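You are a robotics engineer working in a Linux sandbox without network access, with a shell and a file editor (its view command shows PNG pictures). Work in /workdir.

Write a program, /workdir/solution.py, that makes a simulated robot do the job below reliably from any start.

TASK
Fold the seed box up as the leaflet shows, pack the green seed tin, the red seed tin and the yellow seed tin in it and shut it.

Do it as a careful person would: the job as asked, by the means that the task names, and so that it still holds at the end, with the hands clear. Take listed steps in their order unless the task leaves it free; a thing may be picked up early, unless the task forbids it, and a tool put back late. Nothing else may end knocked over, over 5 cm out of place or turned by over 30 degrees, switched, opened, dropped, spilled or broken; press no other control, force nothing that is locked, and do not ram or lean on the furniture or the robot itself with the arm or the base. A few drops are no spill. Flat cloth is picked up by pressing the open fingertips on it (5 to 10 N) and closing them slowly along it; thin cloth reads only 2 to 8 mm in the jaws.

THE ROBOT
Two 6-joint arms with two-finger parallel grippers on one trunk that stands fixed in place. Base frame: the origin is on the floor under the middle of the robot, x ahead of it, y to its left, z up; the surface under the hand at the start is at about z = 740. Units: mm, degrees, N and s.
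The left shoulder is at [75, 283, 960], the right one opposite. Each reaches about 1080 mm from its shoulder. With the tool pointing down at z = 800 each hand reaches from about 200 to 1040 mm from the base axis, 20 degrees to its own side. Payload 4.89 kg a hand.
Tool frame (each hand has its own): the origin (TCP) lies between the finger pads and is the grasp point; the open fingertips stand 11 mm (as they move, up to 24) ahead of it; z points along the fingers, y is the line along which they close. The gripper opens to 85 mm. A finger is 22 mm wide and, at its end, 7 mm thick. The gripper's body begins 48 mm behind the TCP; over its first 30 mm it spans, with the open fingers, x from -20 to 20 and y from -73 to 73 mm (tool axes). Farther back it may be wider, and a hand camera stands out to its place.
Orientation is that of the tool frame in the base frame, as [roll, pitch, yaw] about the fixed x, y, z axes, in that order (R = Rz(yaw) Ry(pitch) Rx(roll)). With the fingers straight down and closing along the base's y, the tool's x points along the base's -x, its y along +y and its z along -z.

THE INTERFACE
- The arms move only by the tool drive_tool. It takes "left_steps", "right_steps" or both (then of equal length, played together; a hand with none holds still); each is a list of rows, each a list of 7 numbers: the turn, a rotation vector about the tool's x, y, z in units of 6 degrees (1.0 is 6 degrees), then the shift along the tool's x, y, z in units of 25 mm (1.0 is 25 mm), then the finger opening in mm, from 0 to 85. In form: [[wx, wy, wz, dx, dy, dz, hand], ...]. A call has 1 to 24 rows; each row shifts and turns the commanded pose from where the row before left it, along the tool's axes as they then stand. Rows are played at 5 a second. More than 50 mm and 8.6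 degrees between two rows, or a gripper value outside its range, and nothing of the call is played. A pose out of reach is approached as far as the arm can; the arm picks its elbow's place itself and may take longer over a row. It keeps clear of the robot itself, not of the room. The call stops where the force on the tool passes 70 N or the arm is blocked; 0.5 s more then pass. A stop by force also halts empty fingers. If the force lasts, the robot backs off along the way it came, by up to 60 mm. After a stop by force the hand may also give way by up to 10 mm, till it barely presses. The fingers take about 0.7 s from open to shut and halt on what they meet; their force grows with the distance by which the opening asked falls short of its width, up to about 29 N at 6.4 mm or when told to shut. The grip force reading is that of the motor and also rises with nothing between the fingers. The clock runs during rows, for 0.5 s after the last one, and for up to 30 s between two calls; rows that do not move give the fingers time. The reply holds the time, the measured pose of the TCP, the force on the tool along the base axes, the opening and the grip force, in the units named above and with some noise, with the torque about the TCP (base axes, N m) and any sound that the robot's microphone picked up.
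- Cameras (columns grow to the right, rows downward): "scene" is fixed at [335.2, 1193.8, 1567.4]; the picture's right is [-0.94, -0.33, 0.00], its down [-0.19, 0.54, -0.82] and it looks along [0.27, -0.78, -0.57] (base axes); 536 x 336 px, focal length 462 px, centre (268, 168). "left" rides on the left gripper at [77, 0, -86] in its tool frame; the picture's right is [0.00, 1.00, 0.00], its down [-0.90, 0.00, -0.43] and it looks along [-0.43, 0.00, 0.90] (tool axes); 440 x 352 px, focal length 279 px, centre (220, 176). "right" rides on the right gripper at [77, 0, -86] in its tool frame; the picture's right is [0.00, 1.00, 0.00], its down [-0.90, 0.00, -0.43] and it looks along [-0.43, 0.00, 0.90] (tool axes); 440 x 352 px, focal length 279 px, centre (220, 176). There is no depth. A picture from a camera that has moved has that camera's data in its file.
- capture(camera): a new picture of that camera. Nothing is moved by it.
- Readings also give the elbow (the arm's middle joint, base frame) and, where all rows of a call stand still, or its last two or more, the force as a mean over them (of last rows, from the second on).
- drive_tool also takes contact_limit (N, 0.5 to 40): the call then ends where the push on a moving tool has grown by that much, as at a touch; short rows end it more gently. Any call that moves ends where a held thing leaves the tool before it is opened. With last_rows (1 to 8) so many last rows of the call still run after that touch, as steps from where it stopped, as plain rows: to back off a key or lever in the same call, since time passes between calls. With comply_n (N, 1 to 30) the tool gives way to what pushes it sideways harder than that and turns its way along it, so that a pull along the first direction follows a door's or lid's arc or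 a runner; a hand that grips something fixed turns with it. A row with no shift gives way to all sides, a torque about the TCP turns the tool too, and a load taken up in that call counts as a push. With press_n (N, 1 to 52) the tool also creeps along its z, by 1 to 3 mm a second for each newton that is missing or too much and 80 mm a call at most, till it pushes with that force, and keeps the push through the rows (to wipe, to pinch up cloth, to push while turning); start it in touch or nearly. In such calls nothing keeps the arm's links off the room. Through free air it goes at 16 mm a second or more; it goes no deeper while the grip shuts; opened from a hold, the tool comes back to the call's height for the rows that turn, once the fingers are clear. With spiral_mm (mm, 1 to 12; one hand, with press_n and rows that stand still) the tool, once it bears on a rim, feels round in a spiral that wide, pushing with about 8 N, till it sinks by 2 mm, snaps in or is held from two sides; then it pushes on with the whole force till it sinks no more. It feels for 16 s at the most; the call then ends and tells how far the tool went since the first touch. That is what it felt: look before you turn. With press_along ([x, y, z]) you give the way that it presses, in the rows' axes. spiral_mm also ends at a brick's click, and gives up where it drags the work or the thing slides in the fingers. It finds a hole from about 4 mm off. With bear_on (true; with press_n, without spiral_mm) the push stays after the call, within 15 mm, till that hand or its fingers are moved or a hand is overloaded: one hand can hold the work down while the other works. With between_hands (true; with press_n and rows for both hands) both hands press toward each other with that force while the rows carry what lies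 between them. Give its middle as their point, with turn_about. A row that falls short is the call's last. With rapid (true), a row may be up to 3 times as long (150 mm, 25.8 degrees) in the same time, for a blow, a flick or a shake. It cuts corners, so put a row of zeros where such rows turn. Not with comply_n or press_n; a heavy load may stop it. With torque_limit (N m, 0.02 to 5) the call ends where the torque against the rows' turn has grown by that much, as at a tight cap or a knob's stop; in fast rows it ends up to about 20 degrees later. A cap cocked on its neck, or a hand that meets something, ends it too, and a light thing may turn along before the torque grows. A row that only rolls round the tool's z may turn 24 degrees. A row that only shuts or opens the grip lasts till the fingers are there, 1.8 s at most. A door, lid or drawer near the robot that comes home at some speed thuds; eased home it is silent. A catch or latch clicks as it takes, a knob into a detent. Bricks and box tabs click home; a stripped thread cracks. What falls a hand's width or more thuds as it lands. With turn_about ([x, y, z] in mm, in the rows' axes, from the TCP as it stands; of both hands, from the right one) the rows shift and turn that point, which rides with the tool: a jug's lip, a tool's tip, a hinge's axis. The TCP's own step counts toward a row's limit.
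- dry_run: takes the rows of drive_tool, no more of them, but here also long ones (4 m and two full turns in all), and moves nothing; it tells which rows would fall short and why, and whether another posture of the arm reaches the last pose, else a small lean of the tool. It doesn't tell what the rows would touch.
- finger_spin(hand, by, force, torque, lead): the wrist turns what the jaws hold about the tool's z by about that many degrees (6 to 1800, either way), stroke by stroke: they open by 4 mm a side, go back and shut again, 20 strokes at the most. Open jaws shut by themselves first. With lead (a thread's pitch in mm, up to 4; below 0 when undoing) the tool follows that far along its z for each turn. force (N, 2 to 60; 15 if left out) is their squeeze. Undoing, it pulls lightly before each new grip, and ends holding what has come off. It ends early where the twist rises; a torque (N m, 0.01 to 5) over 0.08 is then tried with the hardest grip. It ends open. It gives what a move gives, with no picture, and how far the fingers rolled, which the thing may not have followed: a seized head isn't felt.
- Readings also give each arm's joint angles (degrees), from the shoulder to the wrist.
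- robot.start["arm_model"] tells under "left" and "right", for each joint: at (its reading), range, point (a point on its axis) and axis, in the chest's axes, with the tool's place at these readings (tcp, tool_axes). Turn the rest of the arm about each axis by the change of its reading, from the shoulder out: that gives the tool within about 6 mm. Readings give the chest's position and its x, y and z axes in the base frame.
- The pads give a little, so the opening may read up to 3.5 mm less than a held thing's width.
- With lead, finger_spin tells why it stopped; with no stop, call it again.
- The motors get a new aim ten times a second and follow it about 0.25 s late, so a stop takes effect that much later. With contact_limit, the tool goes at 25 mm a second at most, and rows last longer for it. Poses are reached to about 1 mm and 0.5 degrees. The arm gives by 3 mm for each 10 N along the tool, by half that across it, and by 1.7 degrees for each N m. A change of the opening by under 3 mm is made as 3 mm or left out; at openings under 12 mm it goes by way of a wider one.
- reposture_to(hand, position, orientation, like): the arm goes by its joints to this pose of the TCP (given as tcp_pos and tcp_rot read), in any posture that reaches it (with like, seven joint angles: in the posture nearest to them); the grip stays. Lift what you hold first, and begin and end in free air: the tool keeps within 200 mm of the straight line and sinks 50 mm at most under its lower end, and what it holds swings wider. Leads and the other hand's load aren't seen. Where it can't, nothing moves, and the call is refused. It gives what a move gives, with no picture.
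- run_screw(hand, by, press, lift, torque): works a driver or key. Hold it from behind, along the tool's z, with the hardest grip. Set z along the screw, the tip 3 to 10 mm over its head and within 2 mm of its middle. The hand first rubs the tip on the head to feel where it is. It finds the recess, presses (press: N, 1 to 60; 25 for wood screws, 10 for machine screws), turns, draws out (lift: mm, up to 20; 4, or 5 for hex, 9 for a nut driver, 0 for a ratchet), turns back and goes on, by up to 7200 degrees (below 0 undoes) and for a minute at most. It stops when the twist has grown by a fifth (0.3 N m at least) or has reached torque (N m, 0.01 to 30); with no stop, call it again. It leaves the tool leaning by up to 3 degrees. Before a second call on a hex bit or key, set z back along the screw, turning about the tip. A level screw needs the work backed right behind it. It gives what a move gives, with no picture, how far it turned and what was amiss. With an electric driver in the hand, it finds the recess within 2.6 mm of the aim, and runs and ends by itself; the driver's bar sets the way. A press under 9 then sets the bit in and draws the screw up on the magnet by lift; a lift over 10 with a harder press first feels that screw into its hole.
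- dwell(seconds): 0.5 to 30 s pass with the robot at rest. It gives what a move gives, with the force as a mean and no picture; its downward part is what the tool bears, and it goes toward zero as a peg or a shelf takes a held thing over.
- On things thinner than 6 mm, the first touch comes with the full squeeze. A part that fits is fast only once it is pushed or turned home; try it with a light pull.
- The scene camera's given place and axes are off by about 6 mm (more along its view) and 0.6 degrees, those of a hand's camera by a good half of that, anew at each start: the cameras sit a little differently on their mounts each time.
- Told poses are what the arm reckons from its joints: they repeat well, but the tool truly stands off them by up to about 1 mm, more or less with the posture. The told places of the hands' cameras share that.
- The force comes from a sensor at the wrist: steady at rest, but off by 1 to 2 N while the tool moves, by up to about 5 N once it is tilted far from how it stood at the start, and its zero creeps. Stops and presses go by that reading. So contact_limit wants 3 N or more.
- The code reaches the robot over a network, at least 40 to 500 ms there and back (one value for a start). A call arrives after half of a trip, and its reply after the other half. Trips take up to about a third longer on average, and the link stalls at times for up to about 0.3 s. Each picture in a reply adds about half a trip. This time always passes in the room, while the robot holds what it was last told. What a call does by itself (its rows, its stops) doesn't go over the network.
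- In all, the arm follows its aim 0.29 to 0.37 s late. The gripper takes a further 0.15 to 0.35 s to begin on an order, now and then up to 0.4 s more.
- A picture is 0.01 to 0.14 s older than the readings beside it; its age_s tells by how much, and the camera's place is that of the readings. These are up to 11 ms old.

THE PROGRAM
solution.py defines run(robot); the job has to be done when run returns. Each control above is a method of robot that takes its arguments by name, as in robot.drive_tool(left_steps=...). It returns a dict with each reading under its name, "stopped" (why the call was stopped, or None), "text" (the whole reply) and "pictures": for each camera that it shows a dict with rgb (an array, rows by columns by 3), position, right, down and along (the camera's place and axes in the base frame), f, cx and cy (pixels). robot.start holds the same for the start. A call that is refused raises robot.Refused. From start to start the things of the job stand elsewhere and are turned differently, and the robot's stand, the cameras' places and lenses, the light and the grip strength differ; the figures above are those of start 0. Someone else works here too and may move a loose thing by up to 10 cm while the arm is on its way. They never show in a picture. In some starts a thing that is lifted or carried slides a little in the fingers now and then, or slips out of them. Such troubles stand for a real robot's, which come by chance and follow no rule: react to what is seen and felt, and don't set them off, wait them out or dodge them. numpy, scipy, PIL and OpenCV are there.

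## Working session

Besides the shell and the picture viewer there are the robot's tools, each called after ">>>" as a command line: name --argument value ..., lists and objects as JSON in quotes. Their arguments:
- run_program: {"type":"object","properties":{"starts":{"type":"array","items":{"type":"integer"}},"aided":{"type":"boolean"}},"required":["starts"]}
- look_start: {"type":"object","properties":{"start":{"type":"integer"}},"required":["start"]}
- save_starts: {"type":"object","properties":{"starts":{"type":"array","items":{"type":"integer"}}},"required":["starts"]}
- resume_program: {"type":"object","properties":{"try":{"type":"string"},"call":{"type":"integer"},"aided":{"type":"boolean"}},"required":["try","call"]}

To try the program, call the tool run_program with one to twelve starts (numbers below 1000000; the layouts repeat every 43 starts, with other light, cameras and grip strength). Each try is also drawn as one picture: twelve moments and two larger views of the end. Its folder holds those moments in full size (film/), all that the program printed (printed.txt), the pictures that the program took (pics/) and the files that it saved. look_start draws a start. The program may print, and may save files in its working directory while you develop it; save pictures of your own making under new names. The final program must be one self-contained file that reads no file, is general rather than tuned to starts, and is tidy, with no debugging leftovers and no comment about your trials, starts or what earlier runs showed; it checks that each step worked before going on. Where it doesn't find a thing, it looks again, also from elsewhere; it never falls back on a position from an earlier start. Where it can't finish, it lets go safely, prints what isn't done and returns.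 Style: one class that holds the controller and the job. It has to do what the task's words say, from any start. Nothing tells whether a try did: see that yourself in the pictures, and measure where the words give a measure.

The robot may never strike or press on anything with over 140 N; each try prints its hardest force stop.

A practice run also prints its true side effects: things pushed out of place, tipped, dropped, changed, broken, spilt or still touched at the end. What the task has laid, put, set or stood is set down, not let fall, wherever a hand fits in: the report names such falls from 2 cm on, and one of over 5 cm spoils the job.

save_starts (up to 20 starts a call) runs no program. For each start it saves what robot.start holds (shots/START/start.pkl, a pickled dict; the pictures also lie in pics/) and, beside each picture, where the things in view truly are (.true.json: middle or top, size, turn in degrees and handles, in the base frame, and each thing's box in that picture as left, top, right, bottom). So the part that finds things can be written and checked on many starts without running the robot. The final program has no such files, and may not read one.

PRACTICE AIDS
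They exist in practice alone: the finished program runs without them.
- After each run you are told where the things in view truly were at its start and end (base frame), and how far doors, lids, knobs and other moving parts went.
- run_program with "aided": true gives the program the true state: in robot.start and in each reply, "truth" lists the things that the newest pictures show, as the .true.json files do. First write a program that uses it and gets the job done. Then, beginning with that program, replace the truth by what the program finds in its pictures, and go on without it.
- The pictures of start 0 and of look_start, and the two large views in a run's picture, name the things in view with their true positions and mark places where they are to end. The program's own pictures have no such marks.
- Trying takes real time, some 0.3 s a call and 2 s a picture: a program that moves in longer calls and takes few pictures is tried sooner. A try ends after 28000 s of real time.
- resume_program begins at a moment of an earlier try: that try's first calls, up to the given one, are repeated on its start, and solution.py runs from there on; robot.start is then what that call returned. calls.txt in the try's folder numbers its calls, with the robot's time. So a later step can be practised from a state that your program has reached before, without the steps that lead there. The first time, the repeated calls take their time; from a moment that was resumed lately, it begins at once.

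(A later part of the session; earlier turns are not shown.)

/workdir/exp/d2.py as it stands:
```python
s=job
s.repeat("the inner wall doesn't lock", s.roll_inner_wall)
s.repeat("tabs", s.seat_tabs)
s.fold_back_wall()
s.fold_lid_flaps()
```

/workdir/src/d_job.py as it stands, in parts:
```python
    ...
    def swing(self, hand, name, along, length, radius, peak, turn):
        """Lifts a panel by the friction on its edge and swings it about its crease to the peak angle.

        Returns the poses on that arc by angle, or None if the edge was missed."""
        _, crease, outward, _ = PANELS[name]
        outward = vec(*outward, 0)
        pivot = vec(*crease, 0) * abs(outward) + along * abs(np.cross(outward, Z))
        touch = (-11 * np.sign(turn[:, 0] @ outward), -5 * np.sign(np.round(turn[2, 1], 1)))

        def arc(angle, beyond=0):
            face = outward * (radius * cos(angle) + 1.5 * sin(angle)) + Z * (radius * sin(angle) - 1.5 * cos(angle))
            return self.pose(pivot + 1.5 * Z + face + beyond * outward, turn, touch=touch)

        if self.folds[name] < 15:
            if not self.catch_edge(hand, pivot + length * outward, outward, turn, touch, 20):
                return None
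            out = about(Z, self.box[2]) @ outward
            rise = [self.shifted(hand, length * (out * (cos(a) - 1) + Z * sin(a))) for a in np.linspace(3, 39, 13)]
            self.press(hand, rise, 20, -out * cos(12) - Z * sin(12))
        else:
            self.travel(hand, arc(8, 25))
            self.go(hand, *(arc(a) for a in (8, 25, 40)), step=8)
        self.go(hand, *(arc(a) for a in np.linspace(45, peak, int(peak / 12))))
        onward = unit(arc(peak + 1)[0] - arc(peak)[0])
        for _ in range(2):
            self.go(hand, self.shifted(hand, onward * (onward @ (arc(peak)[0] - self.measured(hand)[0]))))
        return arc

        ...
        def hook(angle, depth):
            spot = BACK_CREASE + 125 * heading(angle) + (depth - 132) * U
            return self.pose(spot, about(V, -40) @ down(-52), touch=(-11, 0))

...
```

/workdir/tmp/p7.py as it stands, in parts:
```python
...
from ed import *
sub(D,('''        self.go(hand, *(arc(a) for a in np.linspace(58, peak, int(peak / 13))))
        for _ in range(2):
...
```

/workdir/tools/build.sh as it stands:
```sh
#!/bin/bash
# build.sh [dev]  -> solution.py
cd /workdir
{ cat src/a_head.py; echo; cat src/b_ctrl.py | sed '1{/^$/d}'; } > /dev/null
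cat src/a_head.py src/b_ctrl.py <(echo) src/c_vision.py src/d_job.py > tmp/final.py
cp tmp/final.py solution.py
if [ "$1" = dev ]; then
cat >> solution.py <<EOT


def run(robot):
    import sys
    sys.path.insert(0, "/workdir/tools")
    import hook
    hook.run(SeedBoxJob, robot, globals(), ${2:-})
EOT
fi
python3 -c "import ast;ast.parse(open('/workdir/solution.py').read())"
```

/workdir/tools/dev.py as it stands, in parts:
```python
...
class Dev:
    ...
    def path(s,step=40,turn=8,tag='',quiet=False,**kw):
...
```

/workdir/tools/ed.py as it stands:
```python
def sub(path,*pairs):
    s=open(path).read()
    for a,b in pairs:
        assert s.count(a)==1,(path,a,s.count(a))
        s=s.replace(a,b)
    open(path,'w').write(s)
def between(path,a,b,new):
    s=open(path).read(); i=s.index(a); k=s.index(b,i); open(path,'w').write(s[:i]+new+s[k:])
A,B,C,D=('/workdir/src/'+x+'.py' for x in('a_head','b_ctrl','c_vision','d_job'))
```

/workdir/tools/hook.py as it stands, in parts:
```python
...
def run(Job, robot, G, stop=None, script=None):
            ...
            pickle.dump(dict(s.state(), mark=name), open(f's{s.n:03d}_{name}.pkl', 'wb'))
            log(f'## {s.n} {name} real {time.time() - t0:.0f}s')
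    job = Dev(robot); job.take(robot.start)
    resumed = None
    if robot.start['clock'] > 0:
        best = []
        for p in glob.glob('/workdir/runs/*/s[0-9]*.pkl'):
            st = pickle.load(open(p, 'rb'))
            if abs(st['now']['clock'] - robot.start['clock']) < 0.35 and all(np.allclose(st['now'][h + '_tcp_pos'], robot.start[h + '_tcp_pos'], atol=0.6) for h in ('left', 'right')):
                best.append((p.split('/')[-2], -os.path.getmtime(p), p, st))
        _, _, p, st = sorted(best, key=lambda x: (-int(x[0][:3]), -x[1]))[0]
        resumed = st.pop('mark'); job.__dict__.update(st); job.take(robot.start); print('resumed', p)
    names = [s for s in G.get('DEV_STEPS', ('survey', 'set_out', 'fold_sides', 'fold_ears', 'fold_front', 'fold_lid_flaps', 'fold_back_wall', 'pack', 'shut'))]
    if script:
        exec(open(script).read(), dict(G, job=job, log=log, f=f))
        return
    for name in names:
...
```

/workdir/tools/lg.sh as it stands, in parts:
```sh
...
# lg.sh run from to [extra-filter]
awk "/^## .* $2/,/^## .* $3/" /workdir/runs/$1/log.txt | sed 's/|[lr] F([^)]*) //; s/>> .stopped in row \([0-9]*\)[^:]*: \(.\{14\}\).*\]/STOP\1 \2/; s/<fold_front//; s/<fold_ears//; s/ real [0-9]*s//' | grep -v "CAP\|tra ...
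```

```bash
cd /workdir; cat runs/042_start19/log.txt | sed 's/|[lr] F([^)]*) //; s/>> .stopped in row \([0-9]*\)[^:]*: \(.\{14\}\).*\]/STOP\1 \2/; s/<fold_[a-z_]*//' | grep -v "CAP\|travel<\|tin .*whole" | cut -c1-170; grep "^17[0-3] " runs/039_start5/log.txt | cut -c1-100; grep -n "^17[0-3]" runs/039_start5/calls.txt | cut -c1-150; tail -3 runs/043_start5/calls.txt | cut -c1-150
```

```text
## 141 roll_inner_wall real 0s
143 329 roll_inner_wall |r20 (0.1,-91.4,53.5) w21.6 e(0.1,-1.4,1.8) F(0.0,-4.4,3.7) FW=90 LFE=91 RFE=91 WT=30
144 333 roll_inner_wall |r16 (0.5,-89.4,40.5) w24.3 e(0.5,0.7,14.0) F(-2.4,3.1,31.7) FW=88 IW=4 LS=90 RFE=90 RS=90 WT=97
145 338 roll_inner_wall |r20 (-0.5,-75.7,8.6) w33.6 e(-0.4,1.7,1.6) F(-0.8,1.9,3.3) FW=90 IW=51
146 340 roll_inner_wall |r7 (-0.8,-88.5,8.5) w9.3 e(-0.8,1.5,1.5) F(-2.8,3.6,4.6) IW=109 WT=72
147 341 roll_inner_wall |r3 (-0.8,-88.5,8.5) w9.3 e(-0.8,0.0,1.5) F(-3.1,0.0,5.6) 
148 343 roll_inner_wall |r6 (0.3,-85.8,95.0) w39.9 IW=101 WT=78
      fit (656,197,-0.9) m90 s1.00 err(-2.8,-0.7,0.1) NBE=101 FBE=100
   == roll_inner_wall() -> True
## 150 seat_tabs real 57s
152 349 land<seat_tabs conta=6 |r2 (-0.3,-87.7,60.8) w0.0 
153 351 press<bear_down press=28 |r6 (-1.0,-88.3,52.2) w0.0 e(-0.8,-0.8,-6.8) F(-0.1,1.9,26.4) >> None ['heard: click, click'] IW=92 WT=88
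154 352 release<seat_tabs |r5 (0.1,-87.4,67.6) w0.0 e(-0.1,-0.2,-1.5) 
   == seat_tabs() -> True
## 154 raise_back_wall real 74s
155 354 release<travel |l5 (2.5,37.9,19.9) w0.0 e(-0.3,-0.4,1.5) 
158 364 land<pin conta=6 |r7 (29.8,29.9,8.3) w0.0 
159 366 press<bear_down press=30 |r6 (29.6,30.0,2.7) w0.0 e(-0.2,-0.2,-3.7) F(1.4,6.4,28.6) 
      fit (658,198,-1.2) m119 s0.94 err(-1.6,0.5,-0.3) NBE=101 FBE=100
162 372 raise_back_wall conta=6 |l7 (-131,215,-26.7) w0.0 e(-1.7,0.3,0.6) STOP7 the force ['st 
163 377 raise_back_wall |l18 (-123,87.4,119) w0.0 BW=88 L=8 LLW=4
164 380 raise_back_wall |l10 (-161,213,23.5) w0.0 BW=30 LLW=2
      likeliest 1 [30]
      fit (658,196,-1.4) m117 s0.95 err(-1.4,-1.2,-0.1) BW=29 NBE=101 FBE=100
   == raise_back_wall() -> True
## 166 lay_lid_down real 139s
168 391 lay_lid_down |l9 (0.8,181,8.2) w0.0 BW=5 L=-2
169 395 press<bear_down press=15 |l15 (-0.6,181,1.3) w0.0 e(-0.4,-0.5,-4.9) F(-0.8,-0.7,15.8) BW=0 L=-0
170 396 release<travel |l4 (1.2,181,18.0) w0.0 e(0.7,-0.4,1.8) BW=2
      fit (658,197,-1.2) m122 s0.97 err(-1.4,0.1,-0.0) BW=3 NBE=101 FBE=100
   == lay_lid_down() -> True
## 172 fold_wing_near real 167s
174 402 release<travel |r5 (29.0,30.6,16.0) w0.0 e(-0.1,-0.3,-2.9) 
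176 408 land<pin conta=6 |r7 (-0.4,185,7.9) w0.0 
177 410 press<bear_down press=42 |r6 (-0.8,184,1.8) w0.0 e(-0.9,-1.3,-4.6) F(1.5,6.8,39.5)  tilt2
      fit (660,196,0.1) m86 s0.85 err(0.4,-0.6,1.2) NBE=101 FBE=99
180 414 catch_edge<swing |l2 (-151,236,1.6) w0.0  tilt3
181 416 press<catch_edge press=6 |l6 (-146,236,1.6) w0.0 e(4.6,0.4,0.9)  tilt3
182 418 press<catch_edge press=20 |l6 (-140,236,0.8) w0.0 e(6.5,0.6,0.1) F(-17.3,2.4,2.2)  BOX(659.5,196.4,-1.4) tilt2
183 421 press<swing press=20 |l13 (-129,235,26.8) w0.0 e(-2.9,-0.0,0.9) F(-16.2,1.9,4.7) LLW=38 tilt3
184 425 swing |l13 (-73.5,235,13.4) w0.0 LLW=14 tilt3
185 426 swing |l1 (-73.5,235,13.5) w0.0  tilt3
186 427 swing |l1 (-73.0,235,12.4) w0.0  tilt3
187 429 press<bear_down press=9 |l5 (-75.0,236,2.2) w0.0 e(-2.5,0.5,-7.4) F(-1.7,-0.1,12.3)  tilt3
188 430 release<back_off |l3 (-73.6,236,17.2) w0.0 e(-1.0,0.3,2.1)  tilt3
189 432 back_off |l5 (-128,235,34.1) w0.0  tilt3
      likeliest 6 [45]
      fit (660,195,-0.3) m77 s0.80 err(0.3,-0.7,1.3) NW=41 NBE=101 FBE=99
   == fold_wing('near',) -> False
## 191 fold_wing_near real 247s
193 439 swing |l7 (-132,236,22.5) w0.0 e(-3.6,0.2,-0.0) F(-14.6,0.4,3.5) LLW=38 tilt3
194 443 swing |l13 (-71.5,236,14.8) w0.0 e(0.9,0.4,1.9) F(-1.3,0.8,6.4) LLW=154 tilt3
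195 444 swing |l1 (-70.9,236,13.4) w0.0 e(1.0,0.5,2.1) F(-1.3,1.0,6.3) LLW=157 tilt3
196 445 swing |l1 (-70.9,236,13.3) w0.0 e(1.0,0.5,2.1) F(-1.2,0.9,6.2)  tilt3
197 446 press<bear_down press=9 |l5 (-71.3,236,9.5) w0.0 F(-0.2,0.2,6.0) LLW=164 tilt3
198 448 release<back_off |l3 (-70.2,236,25.5) w0.0 F(-3.8,1.2,0.6) LLW=141 tilt3
199 450 back_off |l5 (-128,236,33.9) w0.0 LLW=92 tilt3
      fit (659,195,-1.1) m135 s0.84 err(-0.3,-1.0,0.4) NW=94 NBE=101 FBE=99
   == fold_wing('near',) -> True
## 201 fold_wing_far real 293s
203 457 catch_edge<swing |l2 (151,235,0.9) w0.0  tilt3
204 459 press<catch_edge press=6 |l6 (148,235,0.9) w0.0 e(-3.1,-0.1,0.2) F(5.4,-1.1,1.0)  tilt3
205 461 press<catch_edge press=20 |l6 (146,236,3.0) w0.0 e(-1.0,0.9,2.4) F(15.8,1.2,1.4) RLW=4 BOX(659.3,195.0,-1.2) tilt3
206 464 press<swing press=20 |l13 (132,237,30.0) w0.0 e(-0.3,1.5,4.1) F(12.9,0.6,5.5) RLW=44 BOX(658.9,195.1,-0.8) tilt3
207 468 swing |l13 (71.4,236,15.2) w0.0 e(-1.1,0.6,2.2) F(-0.2,0.9,4.9) RLW=157 tilt3
208 469 swing |l1 (70.7,236,13.4) w0.0 e(-1.1,0.6,2.2) F(-1.2,0.4,4.7) RLW=160 tilt3
209 470 swing |l1 (70.6,236,13.2) w0.0 e(-1.3,0.6,1.9) F(-1.1,0.6,4.8)  tilt3
210 471 press<bear_down press=9 |l5 (69.7,236,7.4) w0.0 e(-1.9,0.6,-1.9) F(-0.4,0.1,4.5) RLW=171 tilt3
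211 473 release<back_off |l3 (72.3,236,24.4) w0.0 RLW=144 tilt3
212 475 back_off |l5 (127,235,33.6) w0.0 RLW=94 tilt3
      likeliest 2 [105]
      fit (659,195,-0.4) m143 s0.92 err(-0.2,-0.1,0.4) NW=94 NBE=101 FW=101 FBE=99
   == fold_wing('far',) -> True
## 214 fold_flap real 358s
216 483 catch_edge<swing |l2 (-0.1,377,-1.0) w0.0  tilt3
217 485 press<catch_edge press=6 |l6 (-0.3,372,-1.1) w0.0 e(-0.2,-4.7,-0.1)  tilt3
218 487 press<catch_edge press=20 |l6 (0.2,369,-0.4) w0.0 e(0.2,-3.1,0.6) F(-1.3,19.8,-0.1)  tilt3
219 490 press<swing press=20 |l13 (0.5,357,28.9) w0.0 e(0.6,2.4,3.2) F(-2.8,12.5,6.3) LF=46 tilt3
220 493 swing |l8 (0.6,326,34.2) w0.0 F(-0.4,4.5,1.8) LF=94 tilt3
221 494 swing |l1 (0.2,325,34.1) w0.0 F(-0.3,4.0,1.8)  tilt3
222 495 swing |l1 (0.3,324,34.1) w0.0 F(-0.9,4.5,1.6) LF=96 tilt3
223 497 back_off |l5 (0.5,370,13.5) w0.0 LF=51 tilt3
      fit (658,194,-0.5) m146 s0.93 err(-0.8,-0.1,0.4) F=48 NW=93 NBE=101 FW=101 FBE=99
   == fold_flap() -> True
## 225 lift_lid real 413s
227 504 release<travel |r6 (1.0,187,12.9) w0.0 e(-1.2,-1.5,-6.3) 
229 510 land<pin conta=6 |r7 (30.0,29.9,8.2) w0.0 
230 512 press<bear_down press=30 |r6 (29.0,29.4,2.4) w0.0 e(-0.9,-0.7,-3.9) F(1.4,7.0,29.2) 
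      fit (658,194,-0.9) m182 s0.98 err(-1.3,-1.3,0.1) F=49 NW=93 NBE=101 FW=96 FBE=99
233 518 lift_lid |l3 (-90.6,234,12.0) w2.7 LLW=90
234 522 lift_lid |l15 (-92.1,82.2,143) w2.7 e(-0.6,1.0,-2.1) F(2.6,5.4,-8.8) BW=90 L=1
235 525 lift_lid |r F(-1.5,4.6,30.1) 
236 528 lift_lid |l7 (-91.7,190,104) w3.3 F(-2.5,-2.0,-3.9) BW=44 L=-2
237 530 lift_lid |l3 (-91.9,190,106) w39.9 BW=35
238 531 lift_lid |l2 (-91.7,188,187) w39.9 
      fit (658,192,-1.0) m157 s0.92 err(-1.5,-2.0,-0.3) BW=33 F=50 NW=93 NBE=101 FW=95 FBE=99
   == lift_lid() -> True
241 538 travel |l7 (-0.4,370,270) w0.0 
170 442 raise_front_wall<fold_front |l F(-0.8,4.0,35.8) |r12 (-0.7,-218,44.0) w0.0 FW=37 IW=1 LFE=83
171 446 travel<look |l F(-1.1,3.3,35.7) |r15 (-39.2,-131,225) w85.2 
172 446 look<look_on CAP right 
173 450 travel<roll_inner_wall |l F(-0.8,3.2,35.8) |r11 (-1.3,-210,27.4) w18.4 
170:170 441.7 s drive_tool
171:171 445.9 s drive_tool
172:172 446.4 s capture
173:173 450.4 s drive_tool
170 441.7 s drive_tool
171 445.9 s drive_tool
172 446.4 s capture
```

```bash
cd /workdir; for r in runs/03[569]_start*; do awk '/^## .* fold_wing_near/{c++} c==1' $r/log.txt | grep "press=20 |l\|swing<fold" | head -3 | sed 's/|[r] F([^)]*) //; s/^[0-9]* [0-9]* //; s/press<[a-z_]* press=20//; s/swing<fold_wing//; s/w0.0//; s/BOX([^)]*)//' | tr '\n' ' '; echo; done | grep . | cut -c1-250; echo;  for r in runs/03[569]_start*; do awk '/^## .* fold_flap/{c++} c==1' $r/log.txt | grep "press=20 |l\|swing<fold" | head -3 | sed 's/|[r] F([^)]*) //; s/^[0-9]* [0-9]* //; s/press<[a-z_]* press=20//; s/swing<fold_flap//; s/w0.0//; s/BOX([^)]*)//' | tr '\n' ' '; echo; done | grep . | cut -c1-250
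```

```text
 |l6 (-145,236,0.5)  F(-18.0,1.2,3.2)    |l13 (-134,235,26.6)  e(-3.3,0.0,0.7) F(-15.5,1.7,4.3) LLW=38   |l12 (-72.8,236,15.4)  e(-0.3,0.2,2.4) F(-1.4,-2.1,4.7) LLW=155 
 |l6 (-145,235,0.4)  F(-18.5,2.0,5.4)    |l13 (-134,235,26.5)  e(-3.1,-0.4,0.6) F(-17.2,0.9,6.4) LLW=38   |l12 (-73.3,235,14.8)  e(-0.9,-0.6,1.8) F(1.0,-0.1,4.2) LLW=155 
 |l6 (-145,235,0.4)  F(-18.8,1.4,4.6)   |l13 (-133,235,27.0)  e(-2.5,0.1,1.1) F(-17.4,0.3,6.3) LLW=39   |l12 (-73.2,236,15.3)  e(-0.7,0.4,2.3) F(0.5,-1.0,4.6) LLW=154 
 |l6 (-145,236,0.6)  F(-18.4,1.9,4.0)   |l13 (-134,236,26.1)  e(-3.1,0.4,0.2) F(-15.4,2.2,4.1) LLW=37   |l12 (-72.5,237,15.2)  e(-0.1,1.3,2.2) F(-0.9,0.6,5.0) LLW=155 
 |l6 (-145,235,-0.1)  F(-17.8,2.2,4.3)   |l13 (-135,235,25.9)  e(-3.4,-0.0,0.0) F(-15.3,1.2,6.4) LLW=37   |l12 (-72.7,236,15.7)  e(-0.3,0.7,2.7) F(-0.9,0.3,7.1) LLW=154 
 |l6 (-145,236,0.0)  F(-18.9,4.0,5.6)    |l13 (-134,236,26.1)  e(-3.2,0.4,0.2) F(-16.0,1.2,6.3) LLW=38  |l12 (-72.5,236,14.5)  e(-0.0,0.4,1.5) F(-0.5,-0.4,5.9) LLW=156  
 |l6 (-145,235,0.6)  F(-19.0,3.2,5.2)    |l13 (-135,235,25.9)  e(-4.4,-0.0,0.0) F(-15.4,1.5,4.8) LLW=36  |l12 (-72.1,236,15.2)  e(0.2,0.7,2.2) F(-0.4,2.0,5.4) LLW=156 
 |l6 (-145,236,0.9)  F(-19.4,1.5,3.7)   |l13 (-135,236,26.8)  e(-3.7,0.5,0.9) F(-16.7,0.9,3.9) LLW=37   |l12 (-73.1,236,16.0)  e(-0.7,1.1,3.0) F(-1.2,-1.4,4.9) LLW=154 
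 |l6 (-144,235,0.3)  F(-19.5,1.1,4.5)    |l13 (-133,235,26.5)  e(-3.6,-0.2,0.6) F(-16.2,1.0,6.6) LLW=38   |l12 (-72.6,235,15.4)  e(-0.1,-0.0,2.4) F(1.0,-0.1,5.5) LLW=154 
 |l6 (-146,236,0.7)  F(-18.9,3.8,4.6)   |l13 (-134,236,26.5)  e(-3.2,0.6,0.6) F(-17.0,2.1,5.2) LLW=37   |l12 (-72.8,237,15.3)  e(-0.5,1.4,2.3) F(-0.2,0.8,5.4) LLW=155 
 |l6 (-145,235,0.5)  e(-1.5,0.2,-0.2) F(-16.9,1.5,2.1)   |l13 (-134,236,26.3)  e(-3.3,0.4,0.4) F(-15.4,2.0,3.9) LLW=37   |l12 (-72.3,236,15.8)  e(0.1,0.7,2.8) F(0.1,1.2,4.6) LLW=154 
 |l6 (-141,236,-0.2)  e(3.1,0.3,-0.9) F(-19.9,3.2,3.2)  tilt2  |l13 (-131,235,26.4)  e(-4.2,-0.1,0.5) F(-15.8,1.8,5.8) LLW=39  tilt2  |l12 (-72.6,236,15.7)  e(-0.3,0.7,2.7) F(-0.8,0.3,5.9) LLW=151 tilt2 
 |l6 (-140,236,-0.0)  e(2.5,0.4,-0.7) F(-19.9,3.0,2.2)  tilt3  |l13 (-130,236,26.4)  e(-4.6,0.1,0.5) F(-15.8,0.9,5.2) LLW=39 tilt3  |l12 (-72.7,236,15.1)  e(-0.3,1.0,2.1) F(-1.1,0.2,5.6) LLW=150 tilt3 
 |l6 (-141,235,-0.4)  e(5.2,0.1,-1.1) F(-18.3,0.8,2.9)  tilt2  |l13 (-131,236,25.4)  e(-3.5,0.2,-0.5) F(-16.7,1.9,4.7) LLW=37  tilt2  |l12 (-73.1,236,15.9)  e(-0.8,0.6,2.9) F(-1.2,1.0,5.7) LLW=150 tilt2 

 |l6 (0.5,369,-0.1)  F(2.6,20.7,-0.3)   |l13 (0.8,357,29.3)  e(0.6,3.3,3.6) F(-2.1,14.5,7.5) LF=45  |l7 (0.0,325,33.8)  F(0.6,3.7,0.2) LF=94 
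 |l6 (0.7,369,0.4)  F(0.7,21.0,0.1) LF=2  |l13 (0.6,356,29.7)  e(0.6,3.3,4.0) F(-1.6,13.8,7.9) LF=45  |l7 (0.7,325,34.4)  F(0.2,3.4,2.2) LF=93 
 |l6 (-0.4,369,0.3)  F(-0.5,20.0,0.3) LF=2  |l13 (0.0,356,30.3)  e(0.0,2.4,4.6) F(-1.6,13.6,7.7) LF=46  |l7 (0.0,325,42.7)  e(0.0,0.3,9.2) F(-4.1,3.1,18.1) LF=92 
 |l6 (0.8,369,0.9)  e(0.8,1.0,1.9) F(0.4,20.0,-0.4) LF=2  |l13 (0.9,356,30.5)  e(0.9,2.0,4.8) F(-1.2,12.6,7.4) LF=47  |l7 (0.8,325,42.3)  e(0.8,0.2,8.8) F(-5.0,2.3,19.2) LF=92 
 |l6 (0.0,369,0.0)  F(-0.9,18.1,0.7)   |l13 (0.1,356,29.7)  e(0.2,2.1,4.0) F(-3.5,13.9,8.5) LF=45  |l7 (0.1,325,42.4)  e(0.0,0.7,8.9) F(-4.0,2.7,18.8) LF=91 
 |l6 (0.3,369,0.2)  F(0.2,20.2,0.1)   |l13 (0.4,357,29.2)  e(0.3,3.2,3.5) F(-1.2,13.9,6.6) LF=44  |l7 (0.6,325,42.5)  e(0.4,0.4,9.0) F(-2.5,2.6,18.3) LF=92 
 |l6 (0.2,369,-0.1)  F(1.3,19.3,0.7)   |l13 (0.2,357,28.9)  e(0.1,2.6,3.2) F(-1.7,13.4,7.1) LF=44  |l7 (0.4,325,42.5)  e(0.3,0.6,9.0) F(-4.5,4.0,19.9) LF=91 
 |l6 (0.5,368,0.0)  F(1.4,20.0,-1.7)   |l13 (0.6,356,29.4)  e(0.5,2.3,3.7) F(-1.0,12.7,6.0) LF=46  |l7 (0.0,325,34.0)  F(-2.1,3.3,-0.1) LF=93 
 |l6 (0.6,369,-0.6)  F(-1.1,19.7,1.0)   |l13 (0.9,356,29.6)  e(0.6,2.6,3.9) F(-1.8,13.4,7.7) LF=45  |l7 (0.3,326,33.6)  F(-0.2,3.3,-0.3) LF=92 
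 |l6 (0.7,369,0.3)  F(0.2,19.3,0.3) LF=2  |l13 (0.6,356,29.6)  e(0.5,2.3,3.9) F(-3.3,14.5,7.9) LF=46  |l7 (0.9,325,34.9)  F(1.4,3.9,0.2) LF=94 
 |l6 (-0.2,369,0.0)  F(-2.2,19.0,0.7)   |l13 (0.0,356,29.6)  e(-0.1,2.4,3.9) F(-2.5,12.8,7.0) LF=45  |l7 (-0.1,325,42.4)  e(-0.2,0.5,8.9) F(-5.4,3.0,17.2) LF=92 
 |l6 (0.5,370,-0.5)  F(-1.9,19.1,0.8)  tilt2  |l13 (0.7,357,29.3)  e(0.8,2.3,3.6) F(-0.8,13.5,7.6) LF=44 tilt2  |l7 (0.3,325,42.5)  e(0.4,0.2,9.0) F(-4.7,2.6,18.1) LF=93 tilt2 
 |l6 (1.1,370,0.0)  F(-1.3,20.8,0.4)  tilt3  |l13 (0.9,358,29.7)  e(0.6,3.0,4.0) F(-2.2,13.9,6.7) LF=45 tilt3  |l7 (0.8,325,42.3)  e(0.6,0.2,8.8) F(-6.1,3.1,17.6) LF=94 tilt3 
 |l6 (0.1,370,-0.3)  F(-1.7,18.4,1.6)  tilt2  |l13 (0.4,358,29.7)  e(0.4,2.4,4.0) F(-4.0,14.2,7.0) LF=45 tilt2  |l7 (0.8,325,34.8)  F(-0.3,4.0,1.4) LF=96 tilt2 
```

```bash
cd /workdir; python3 - <<'E'
import sys; sys.path.insert(0,'/workdir/tools')
from ed import *
sub(D,('np.linspace(45, peak, int(peak / 12))','np.linspace(58, peak, int(peak / 13))'))
sub('/workdir/tools/hook.py',("< 0.35 and","< 1.5 and"),("atol=0.6","atol=1.5"))
E
tools/build.sh dev 'script="/workdir/exp/d2.py"'
```

```text
(no output)
```

>>> resume_program --try "039_start5" --call 172 --aided true

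```text
start 5: the program ran to its end; ended at 689 s after 93 calls; force stops 0; side effects: seedbox is still touched; picture: runs/044_start5/film.png
truly, at the start (base frame, mm): seed box middle [829.0, 102.0, 741.0], turned 23.0 degrees; seed tin middle [751.0, -225.0, 749.0], turned -167.0 degrees; seed box inside top [828.0, 104.0, 743.0], turned 23.0 degrees; seed tin middle [715.0, -110.0, 749.0], turned 125.0 degrees; seed tin middle [956.0, -222.0, 749.0], turned -109.0 degrees; seed box left lid wing middle [635.0, 273.0, 741.0], turned to 0.0 degrees (shut 90.0, open 0.0); seed box left back ear middle [671.0, 162.0, 741.0], turned to 0.0 degrees (shut 90.0, open 0.0); seed box lid middle [739.0, 313.0, 741.0], turned to 0.0 degrees (shut 90.0, open 0.0); seed box back wall middle [783.0, 210.0, 741.0], turned to -0.0 degrees (shut 90.0, open 0.0); seed box lid flap middle [697.0, 412.0, 741.0], turned to 0.0 degrees (shut 90.0, open 0.0); seed box left side middle [716.0, 54.0, 741.0], turned to 0.0 degrees (shut 90.0, open 0.0); seed box right lid wing middle [841.0, 360.0, 741.0], turned to 0.0 degrees (shut 90.0, open 0.0); seed box right back ear middle [895.0, 257.0, 741.0], turned to 0.0 degrees (shut 90.0, open 0.0); seed box left front ear middle [762.0, -54.0, 741.0], turned to -0.0 degrees (shut 90.0, open 0.0); seed box right side middle [941.0, 150.0, 741.0], turned to 0.0 degrees (shut 90.0, open 0.0); seed box front wall middle [875.0, -6.0, 741.0], turned to -0.0 degrees (shut 90.0, open 0.0)
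truly, at the end (base frame, mm): seed box middle [758.0, 85.0, 741.0], turned 0.0 degrees; seed tin middle [786.0, -299.0, 749.0], turned -113.0 degrees; seed box inside top [758.0, 87.0, 743.0], turned 0.0 degrees; seed tin middle [700.0, -362.0, 749.0], turned 125.0 degrees; seed tin middle [956.0, -222.0, 749.0], turned -109.0 degrees; seed box right side middle [854.0, 86.0, 767.0], turned to 90.2 degrees (shut 90.0, open 0.0); seed box right back ear middle [826.0, 170.0, 767.0], turned to 98.5 degrees (shut 90.0, open 0.0); seed box back wall middle [757.0, 198.0, 757.0], turned to 36.1 degrees (shut 90.0, open 0.0); seed box front wall middle [758.0, -6.0, 767.0], turned to 89.4 degrees (shut 90.0, open 0.0); seed box left back ear middle [689.0, 169.0, 767.0], turned to 99.2 degrees (shut 90.0, open 0.0); seed box left side middle [661.0, 85.0, 767.0], turned to 90.2 degrees (shut 90.0, open 0.0); seed box lid flap middle [757.0, 363.0, 889.0], turned to 52.7 degrees (shut 90.0, open 0.0); seed box lid middle [757.0, 290.0, 820.0], turned to -2.3 degrees (shut 90.0, open 0.0); seed box right lid wing middle [847.0, 283.0, 838.0], turned to 96.6 degrees (shut 90.0, open 0.0); seed box left lid wing middle [665.0, 282.0, 838.0], turned to 89.2 degrees (shut 90.0, open 0.0); leaflet middle [1161.0, 135.0, 873.0], turned -82.0 degrees
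truly, parts that move: seed box left lid wing turns from 90 (shut) to 0 (open) degrees: 0 at the start, -0.2 to 164.9 on the way, 89.2 at the end; seed box left back ear turns from 90 (shut) to 0 (open) degrees: 0 at the start, 0 to 99.4 on the way, 99.2 at the end; seed box lid turns from 90 (shut) to 0 (open) degrees: 0 at the start, -4.8 to 8.3 on the way, -2.3 at the end; seed box back wall turns from 90 (shut) to 0 (open) degrees: -0 at the start, -0 to 90.3 on the way, 36.1 at the end; seed box lid flap turns from 90 (shut) to 0 (open) degrees: 0 at the start, 0 to 96.8 on the way, 52.7 at the end; seed box left side turns from 90 (shut) to 0 (open) degrees: 0 at the start, 0 to 90.3 on the way, 90.2 at the end; seed box right lid wing turns from 90 (shut) to 0 (open) degrees: 0 at the start, 0 to 171.8 on the way, 96.6 at the end; seed box right back ear turns from 90 (shut) to 0 (open) degrees: 0 at the start, 0 to 98.7 on the way, 98.5 at the end
resumed /workdir/runs/039_start5/s172_roll_inner_wall.pkl
```

```bash
cd /workdir; cat > tools/lga.sh <<'E'
#!/bin/bash
cat /workdir/runs/$1/log.txt | sed 's/|[lr] F([^)]*) //; s/>> .stopped in row \([0-9]*\)[^:]*: \(.\{14\}\).*\]/STOP\1 \2/; s/<fold_[a-z_]*//' | grep -v "CAP\|travel<\|tin .*whole" | cut -c1-170
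E
chmod +x tools/lga.sh; tools/lga.sh 044_start5 | grep -v "catch_edge\|land<\|back_off\|release"
```

```text
## 172 roll_inner_wall real 0s
174 455 roll_inner_wall |r20 (0.7,-91.2,53.2) w21.2 e(0.7,-1.2,1.5) F(0.6,-5.1,3.7) FW=91 LFE=91 RFE=92 WT=33
175 460 roll_inner_wall |r16 (0.7,-89.0,38.8) w26.0 e(0.7,1.3,12.4) F(-1.9,0.2,27.3) FW=87 IW=8 LS=90 RS=90 WT=98
176 465 roll_inner_wall |r20 (0.7,-76.5,8.8) w34.0 e(0.5,1.0,1.8) F(0.8,-0.4,3.6) FW=90 IW=52 RFE=90
177 469 roll_inner_wall |r7 (-0.0,-88.9,7.9) w10.8 IW=108 LFE=90 WT=70
178 471 roll_inner_wall |r3 (0.0,-89.6,7.8) w9.2 F(-2.4,-4.7,4.9) WT=72
179 473 roll_inner_wall |r6 (0.3,-85.3,95.0) w40.4 IW=101 WT=78
      fit (757,86.9,0.8) m71 s0.96 err(-2.8,-1.2,-0.0) NBE=103 FBE=99
   == roll_inner_wall() -> True
## 181 seat_tabs real 68s
184 482 press<bear_down press=28 |r6 (-1.2,-87.6,52.3) w0.0 e(-1.0,-0.2,-6.7) F(2.5,2.1,26.4) >> None ['heard: click, click'] IW=91 WT=88
   == seat_tabs() -> True
## 185 raise_back_wall real 87s
190 499 press<bear_down press=30 |r6 (29.5,29.1,2.7) w0.0 e(-0.5,-1.0,-3.6) F(0.3,2.7,30.5) 
      fit (758,87.2,0.4) m91 s0.93 err(-1.0,-0.2,-0.3) NBE=103 FBE=99
194 509 raise_back_wall conta=6 |l7 (-131,215,-27.7) w0.0 e(-2.4,0.6,-0.5) STOP7 the force ['st 
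195 514 raise_back_wall |l18 (-124,86.7,120) w0.0 BW=88 L=8 LLW=4
196 517 raise_back_wall |l10 (-162,212,25.2) w0.0 BW=29 L=-1 LLW=2
      likeliest 1 [30]
      fit (759,85.5,0.2) m96 s0.87 err(-0.2,-1.8,-0.2) BW=28 NBE=103 FBE=99
   == raise_back_wall() -> True
## 198 lay_lid_down real 162s
200 530 lay_lid_down |l9 (0.3,182,8.1) w0.0 BW=5 L=-2
201 534 press<bear_down press=15 |l15 (-0.7,182,1.4) w0.0 e(-0.4,0.3,-4.8) F(-1.4,-0.3,15.5) BW=0 L=-0
      fit (757,86.4,0.3) m93 s0.93 err(-2.1,-0.7,-0.3) BW=3 NBE=103 FBE=99
      fit (758,86.6,0.5) m96 s0.93 err(-0.9,-0.5,-0.1) BW=2 NBE=103 FBE=99
   == lay_lid_down() -> True
## 204 fold_wing_near real 197s
209 552 press<bear_down press=42 |r6 (-1.0,184,2.2) w0.0 e(-1.0,-1.5,-4.2) F(2.5,5.2,38.6)  tilt3
      fit (757,86.1,1.1) m68 s0.78 err(-1.9,-1.4,0.7) NBE=103 FBE=99
      fit (759,86.0,1.5) m70 s0.79 err(-0.2,-1.5,1.0) NBE=103 FBE=99
216 567 press<swing press=20 |l13 (-130,235,25.9) w0.0 e(-3.7,-0.0,0.0) F(-15.1,1.7,4.0) LLW=38 BOX(758.7,86.0,-0.3) tilt3
217 571 swing |l12 (-72.8,235,16.5) w0.0 e(-0.5,0.1,3.5) F(-1.3,0.4,5.7) LLW=149 tilt3
218 572 swing |l1 (-70.8,235,12.3) w0.0 e(0.5,-0.0,2.7) F(0.0,1.2,5.9) LLW=158 tilt3
219 574 swing |l1 (-71.7,235,12.5) w0.0 e(-0.1,-0.0,1.9) F(-0.2,0.4,4.4)  tilt3
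220 576 press<bear_down press=9 |l5 (-72.2,235,8.4) w0.0 F(0.6,-0.1,5.9) LLW=165 tilt3
      fit (758,84.5,-0.0) m125 s0.77 err(0.1,-1.2,0.3) NW=93 NBE=103 FBE=99
   == fold_wing('near',) -> True
## 224 fold_wing_far real 290s
229 597 press<swing press=20 |l13 (131,237,30.3) w0.0 e(0.6,1.3,4.4) F(13.1,1.6,5.5) RLW=44 tilt3
230 600 swing |l12 (71.8,236,16.2) w0.0 e(-0.7,0.9,3.2) F(-1.3,0.4,5.0) RLW=154 tilt3
231 602 swing |l1 (70.6,236,13.5) w0.0 e(-1.0,0.9,3.3) F(-1.4,1.5,4.7) RLW=160 tilt3
232 603 swing |l1 (70.5,236,13.3) w0.0 e(-1.1,0.9,3.1) F(-1.3,1.7,4.4)  tilt3
233 605 press<bear_down press=9 |l5 (69.5,236,6.7) w0.0 e(-1.7,0.9,-1.5) F(-0.5,-0.1,3.3) RLW=172 tilt3
      likeliest 2 [105]
      fit (758,84.5,0.6) m131 s0.88 err(-0.0,-1.3,0.2) NW=93 NBE=103 FW=103 FBE=99
   == fold_wing('far',) -> True
## 237 fold_flap real 359s
242 628 press<swing press=20 |l13 (0.1,358,28.8) w0.0 e(0.0,3.1,3.1) F(-2.6,13.5,6.5) LF=44 tilt3
243 630 swing |l7 (0.0,325,33.9) w0.0 F(1.7,4.5,-0.3) LF=95 tilt3
244 632 swing |l1 (0.1,324,33.9) w0.0 F(1.2,4.2,1.6)  tilt3
245 633 swing |l1 (0.1,324,33.9) w0.0 F(1.1,4.0,1.6)  tilt3
      fit (758,84.1,0.6) m129 s0.87 err(-0.3,-1.1,0.1) F=51 NW=93 NBE=103 FW=103 FBE=98
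      fit (757,82.7,0.5) m126 s0.86 err(-0.3,-2.5,0.1) F=48 NW=93 NBE=103 FW=103 FBE=98
   == fold_flap() -> True
## 248 lift_lid real 424s
253 654 press<bear_down press=30 |r6 (29.4,29.4,2.5) w0.0 e(-0.6,-0.8,-3.8) F(1.5,3.4,29.1) 
      fit (757,83.9,0.4) m151 s0.93 err(-1.0,-1.9,-0.0) F=51 NW=93 NBE=103 FW=98 FBE=98
257 664 lift_lid |l3 (-91.0,235,12.2) w2.8 LLW=90
258 668 lift_lid |l15 (-91.3,82.8,144) w2.8 e(0.2,1.8,-1.0) F(0.5,2.8,-12.7) BW=90 L=0
259 672 lift_lid |r F(-0.7,0.8,32.6)  BOX(758.3,84.7,0.7)
260 674 lift_lid |l7 (-90.2,190,107) w2.8 e(1.2,-1.3,1.5) F(0.7,-7.5,-9.3) BW=47 L=-5 BOX(758.5,85.9,0.1)
261 678 lift_lid |l3 (-90.3,190,108) w40.0 BW=36 L=-2
262 679 lift_lid |l2 (-91.2,189,186) w40.0 
      fit (758,83.5,-0.0) m142 s0.93 err(0.0,-2.0,-0.2) BW=34 F=53 NW=92 NBE=103 FW=98 FBE=98
   == lift_lid() -> True
265 688 travel |l7 (0.3,369,270) w0.0 
```

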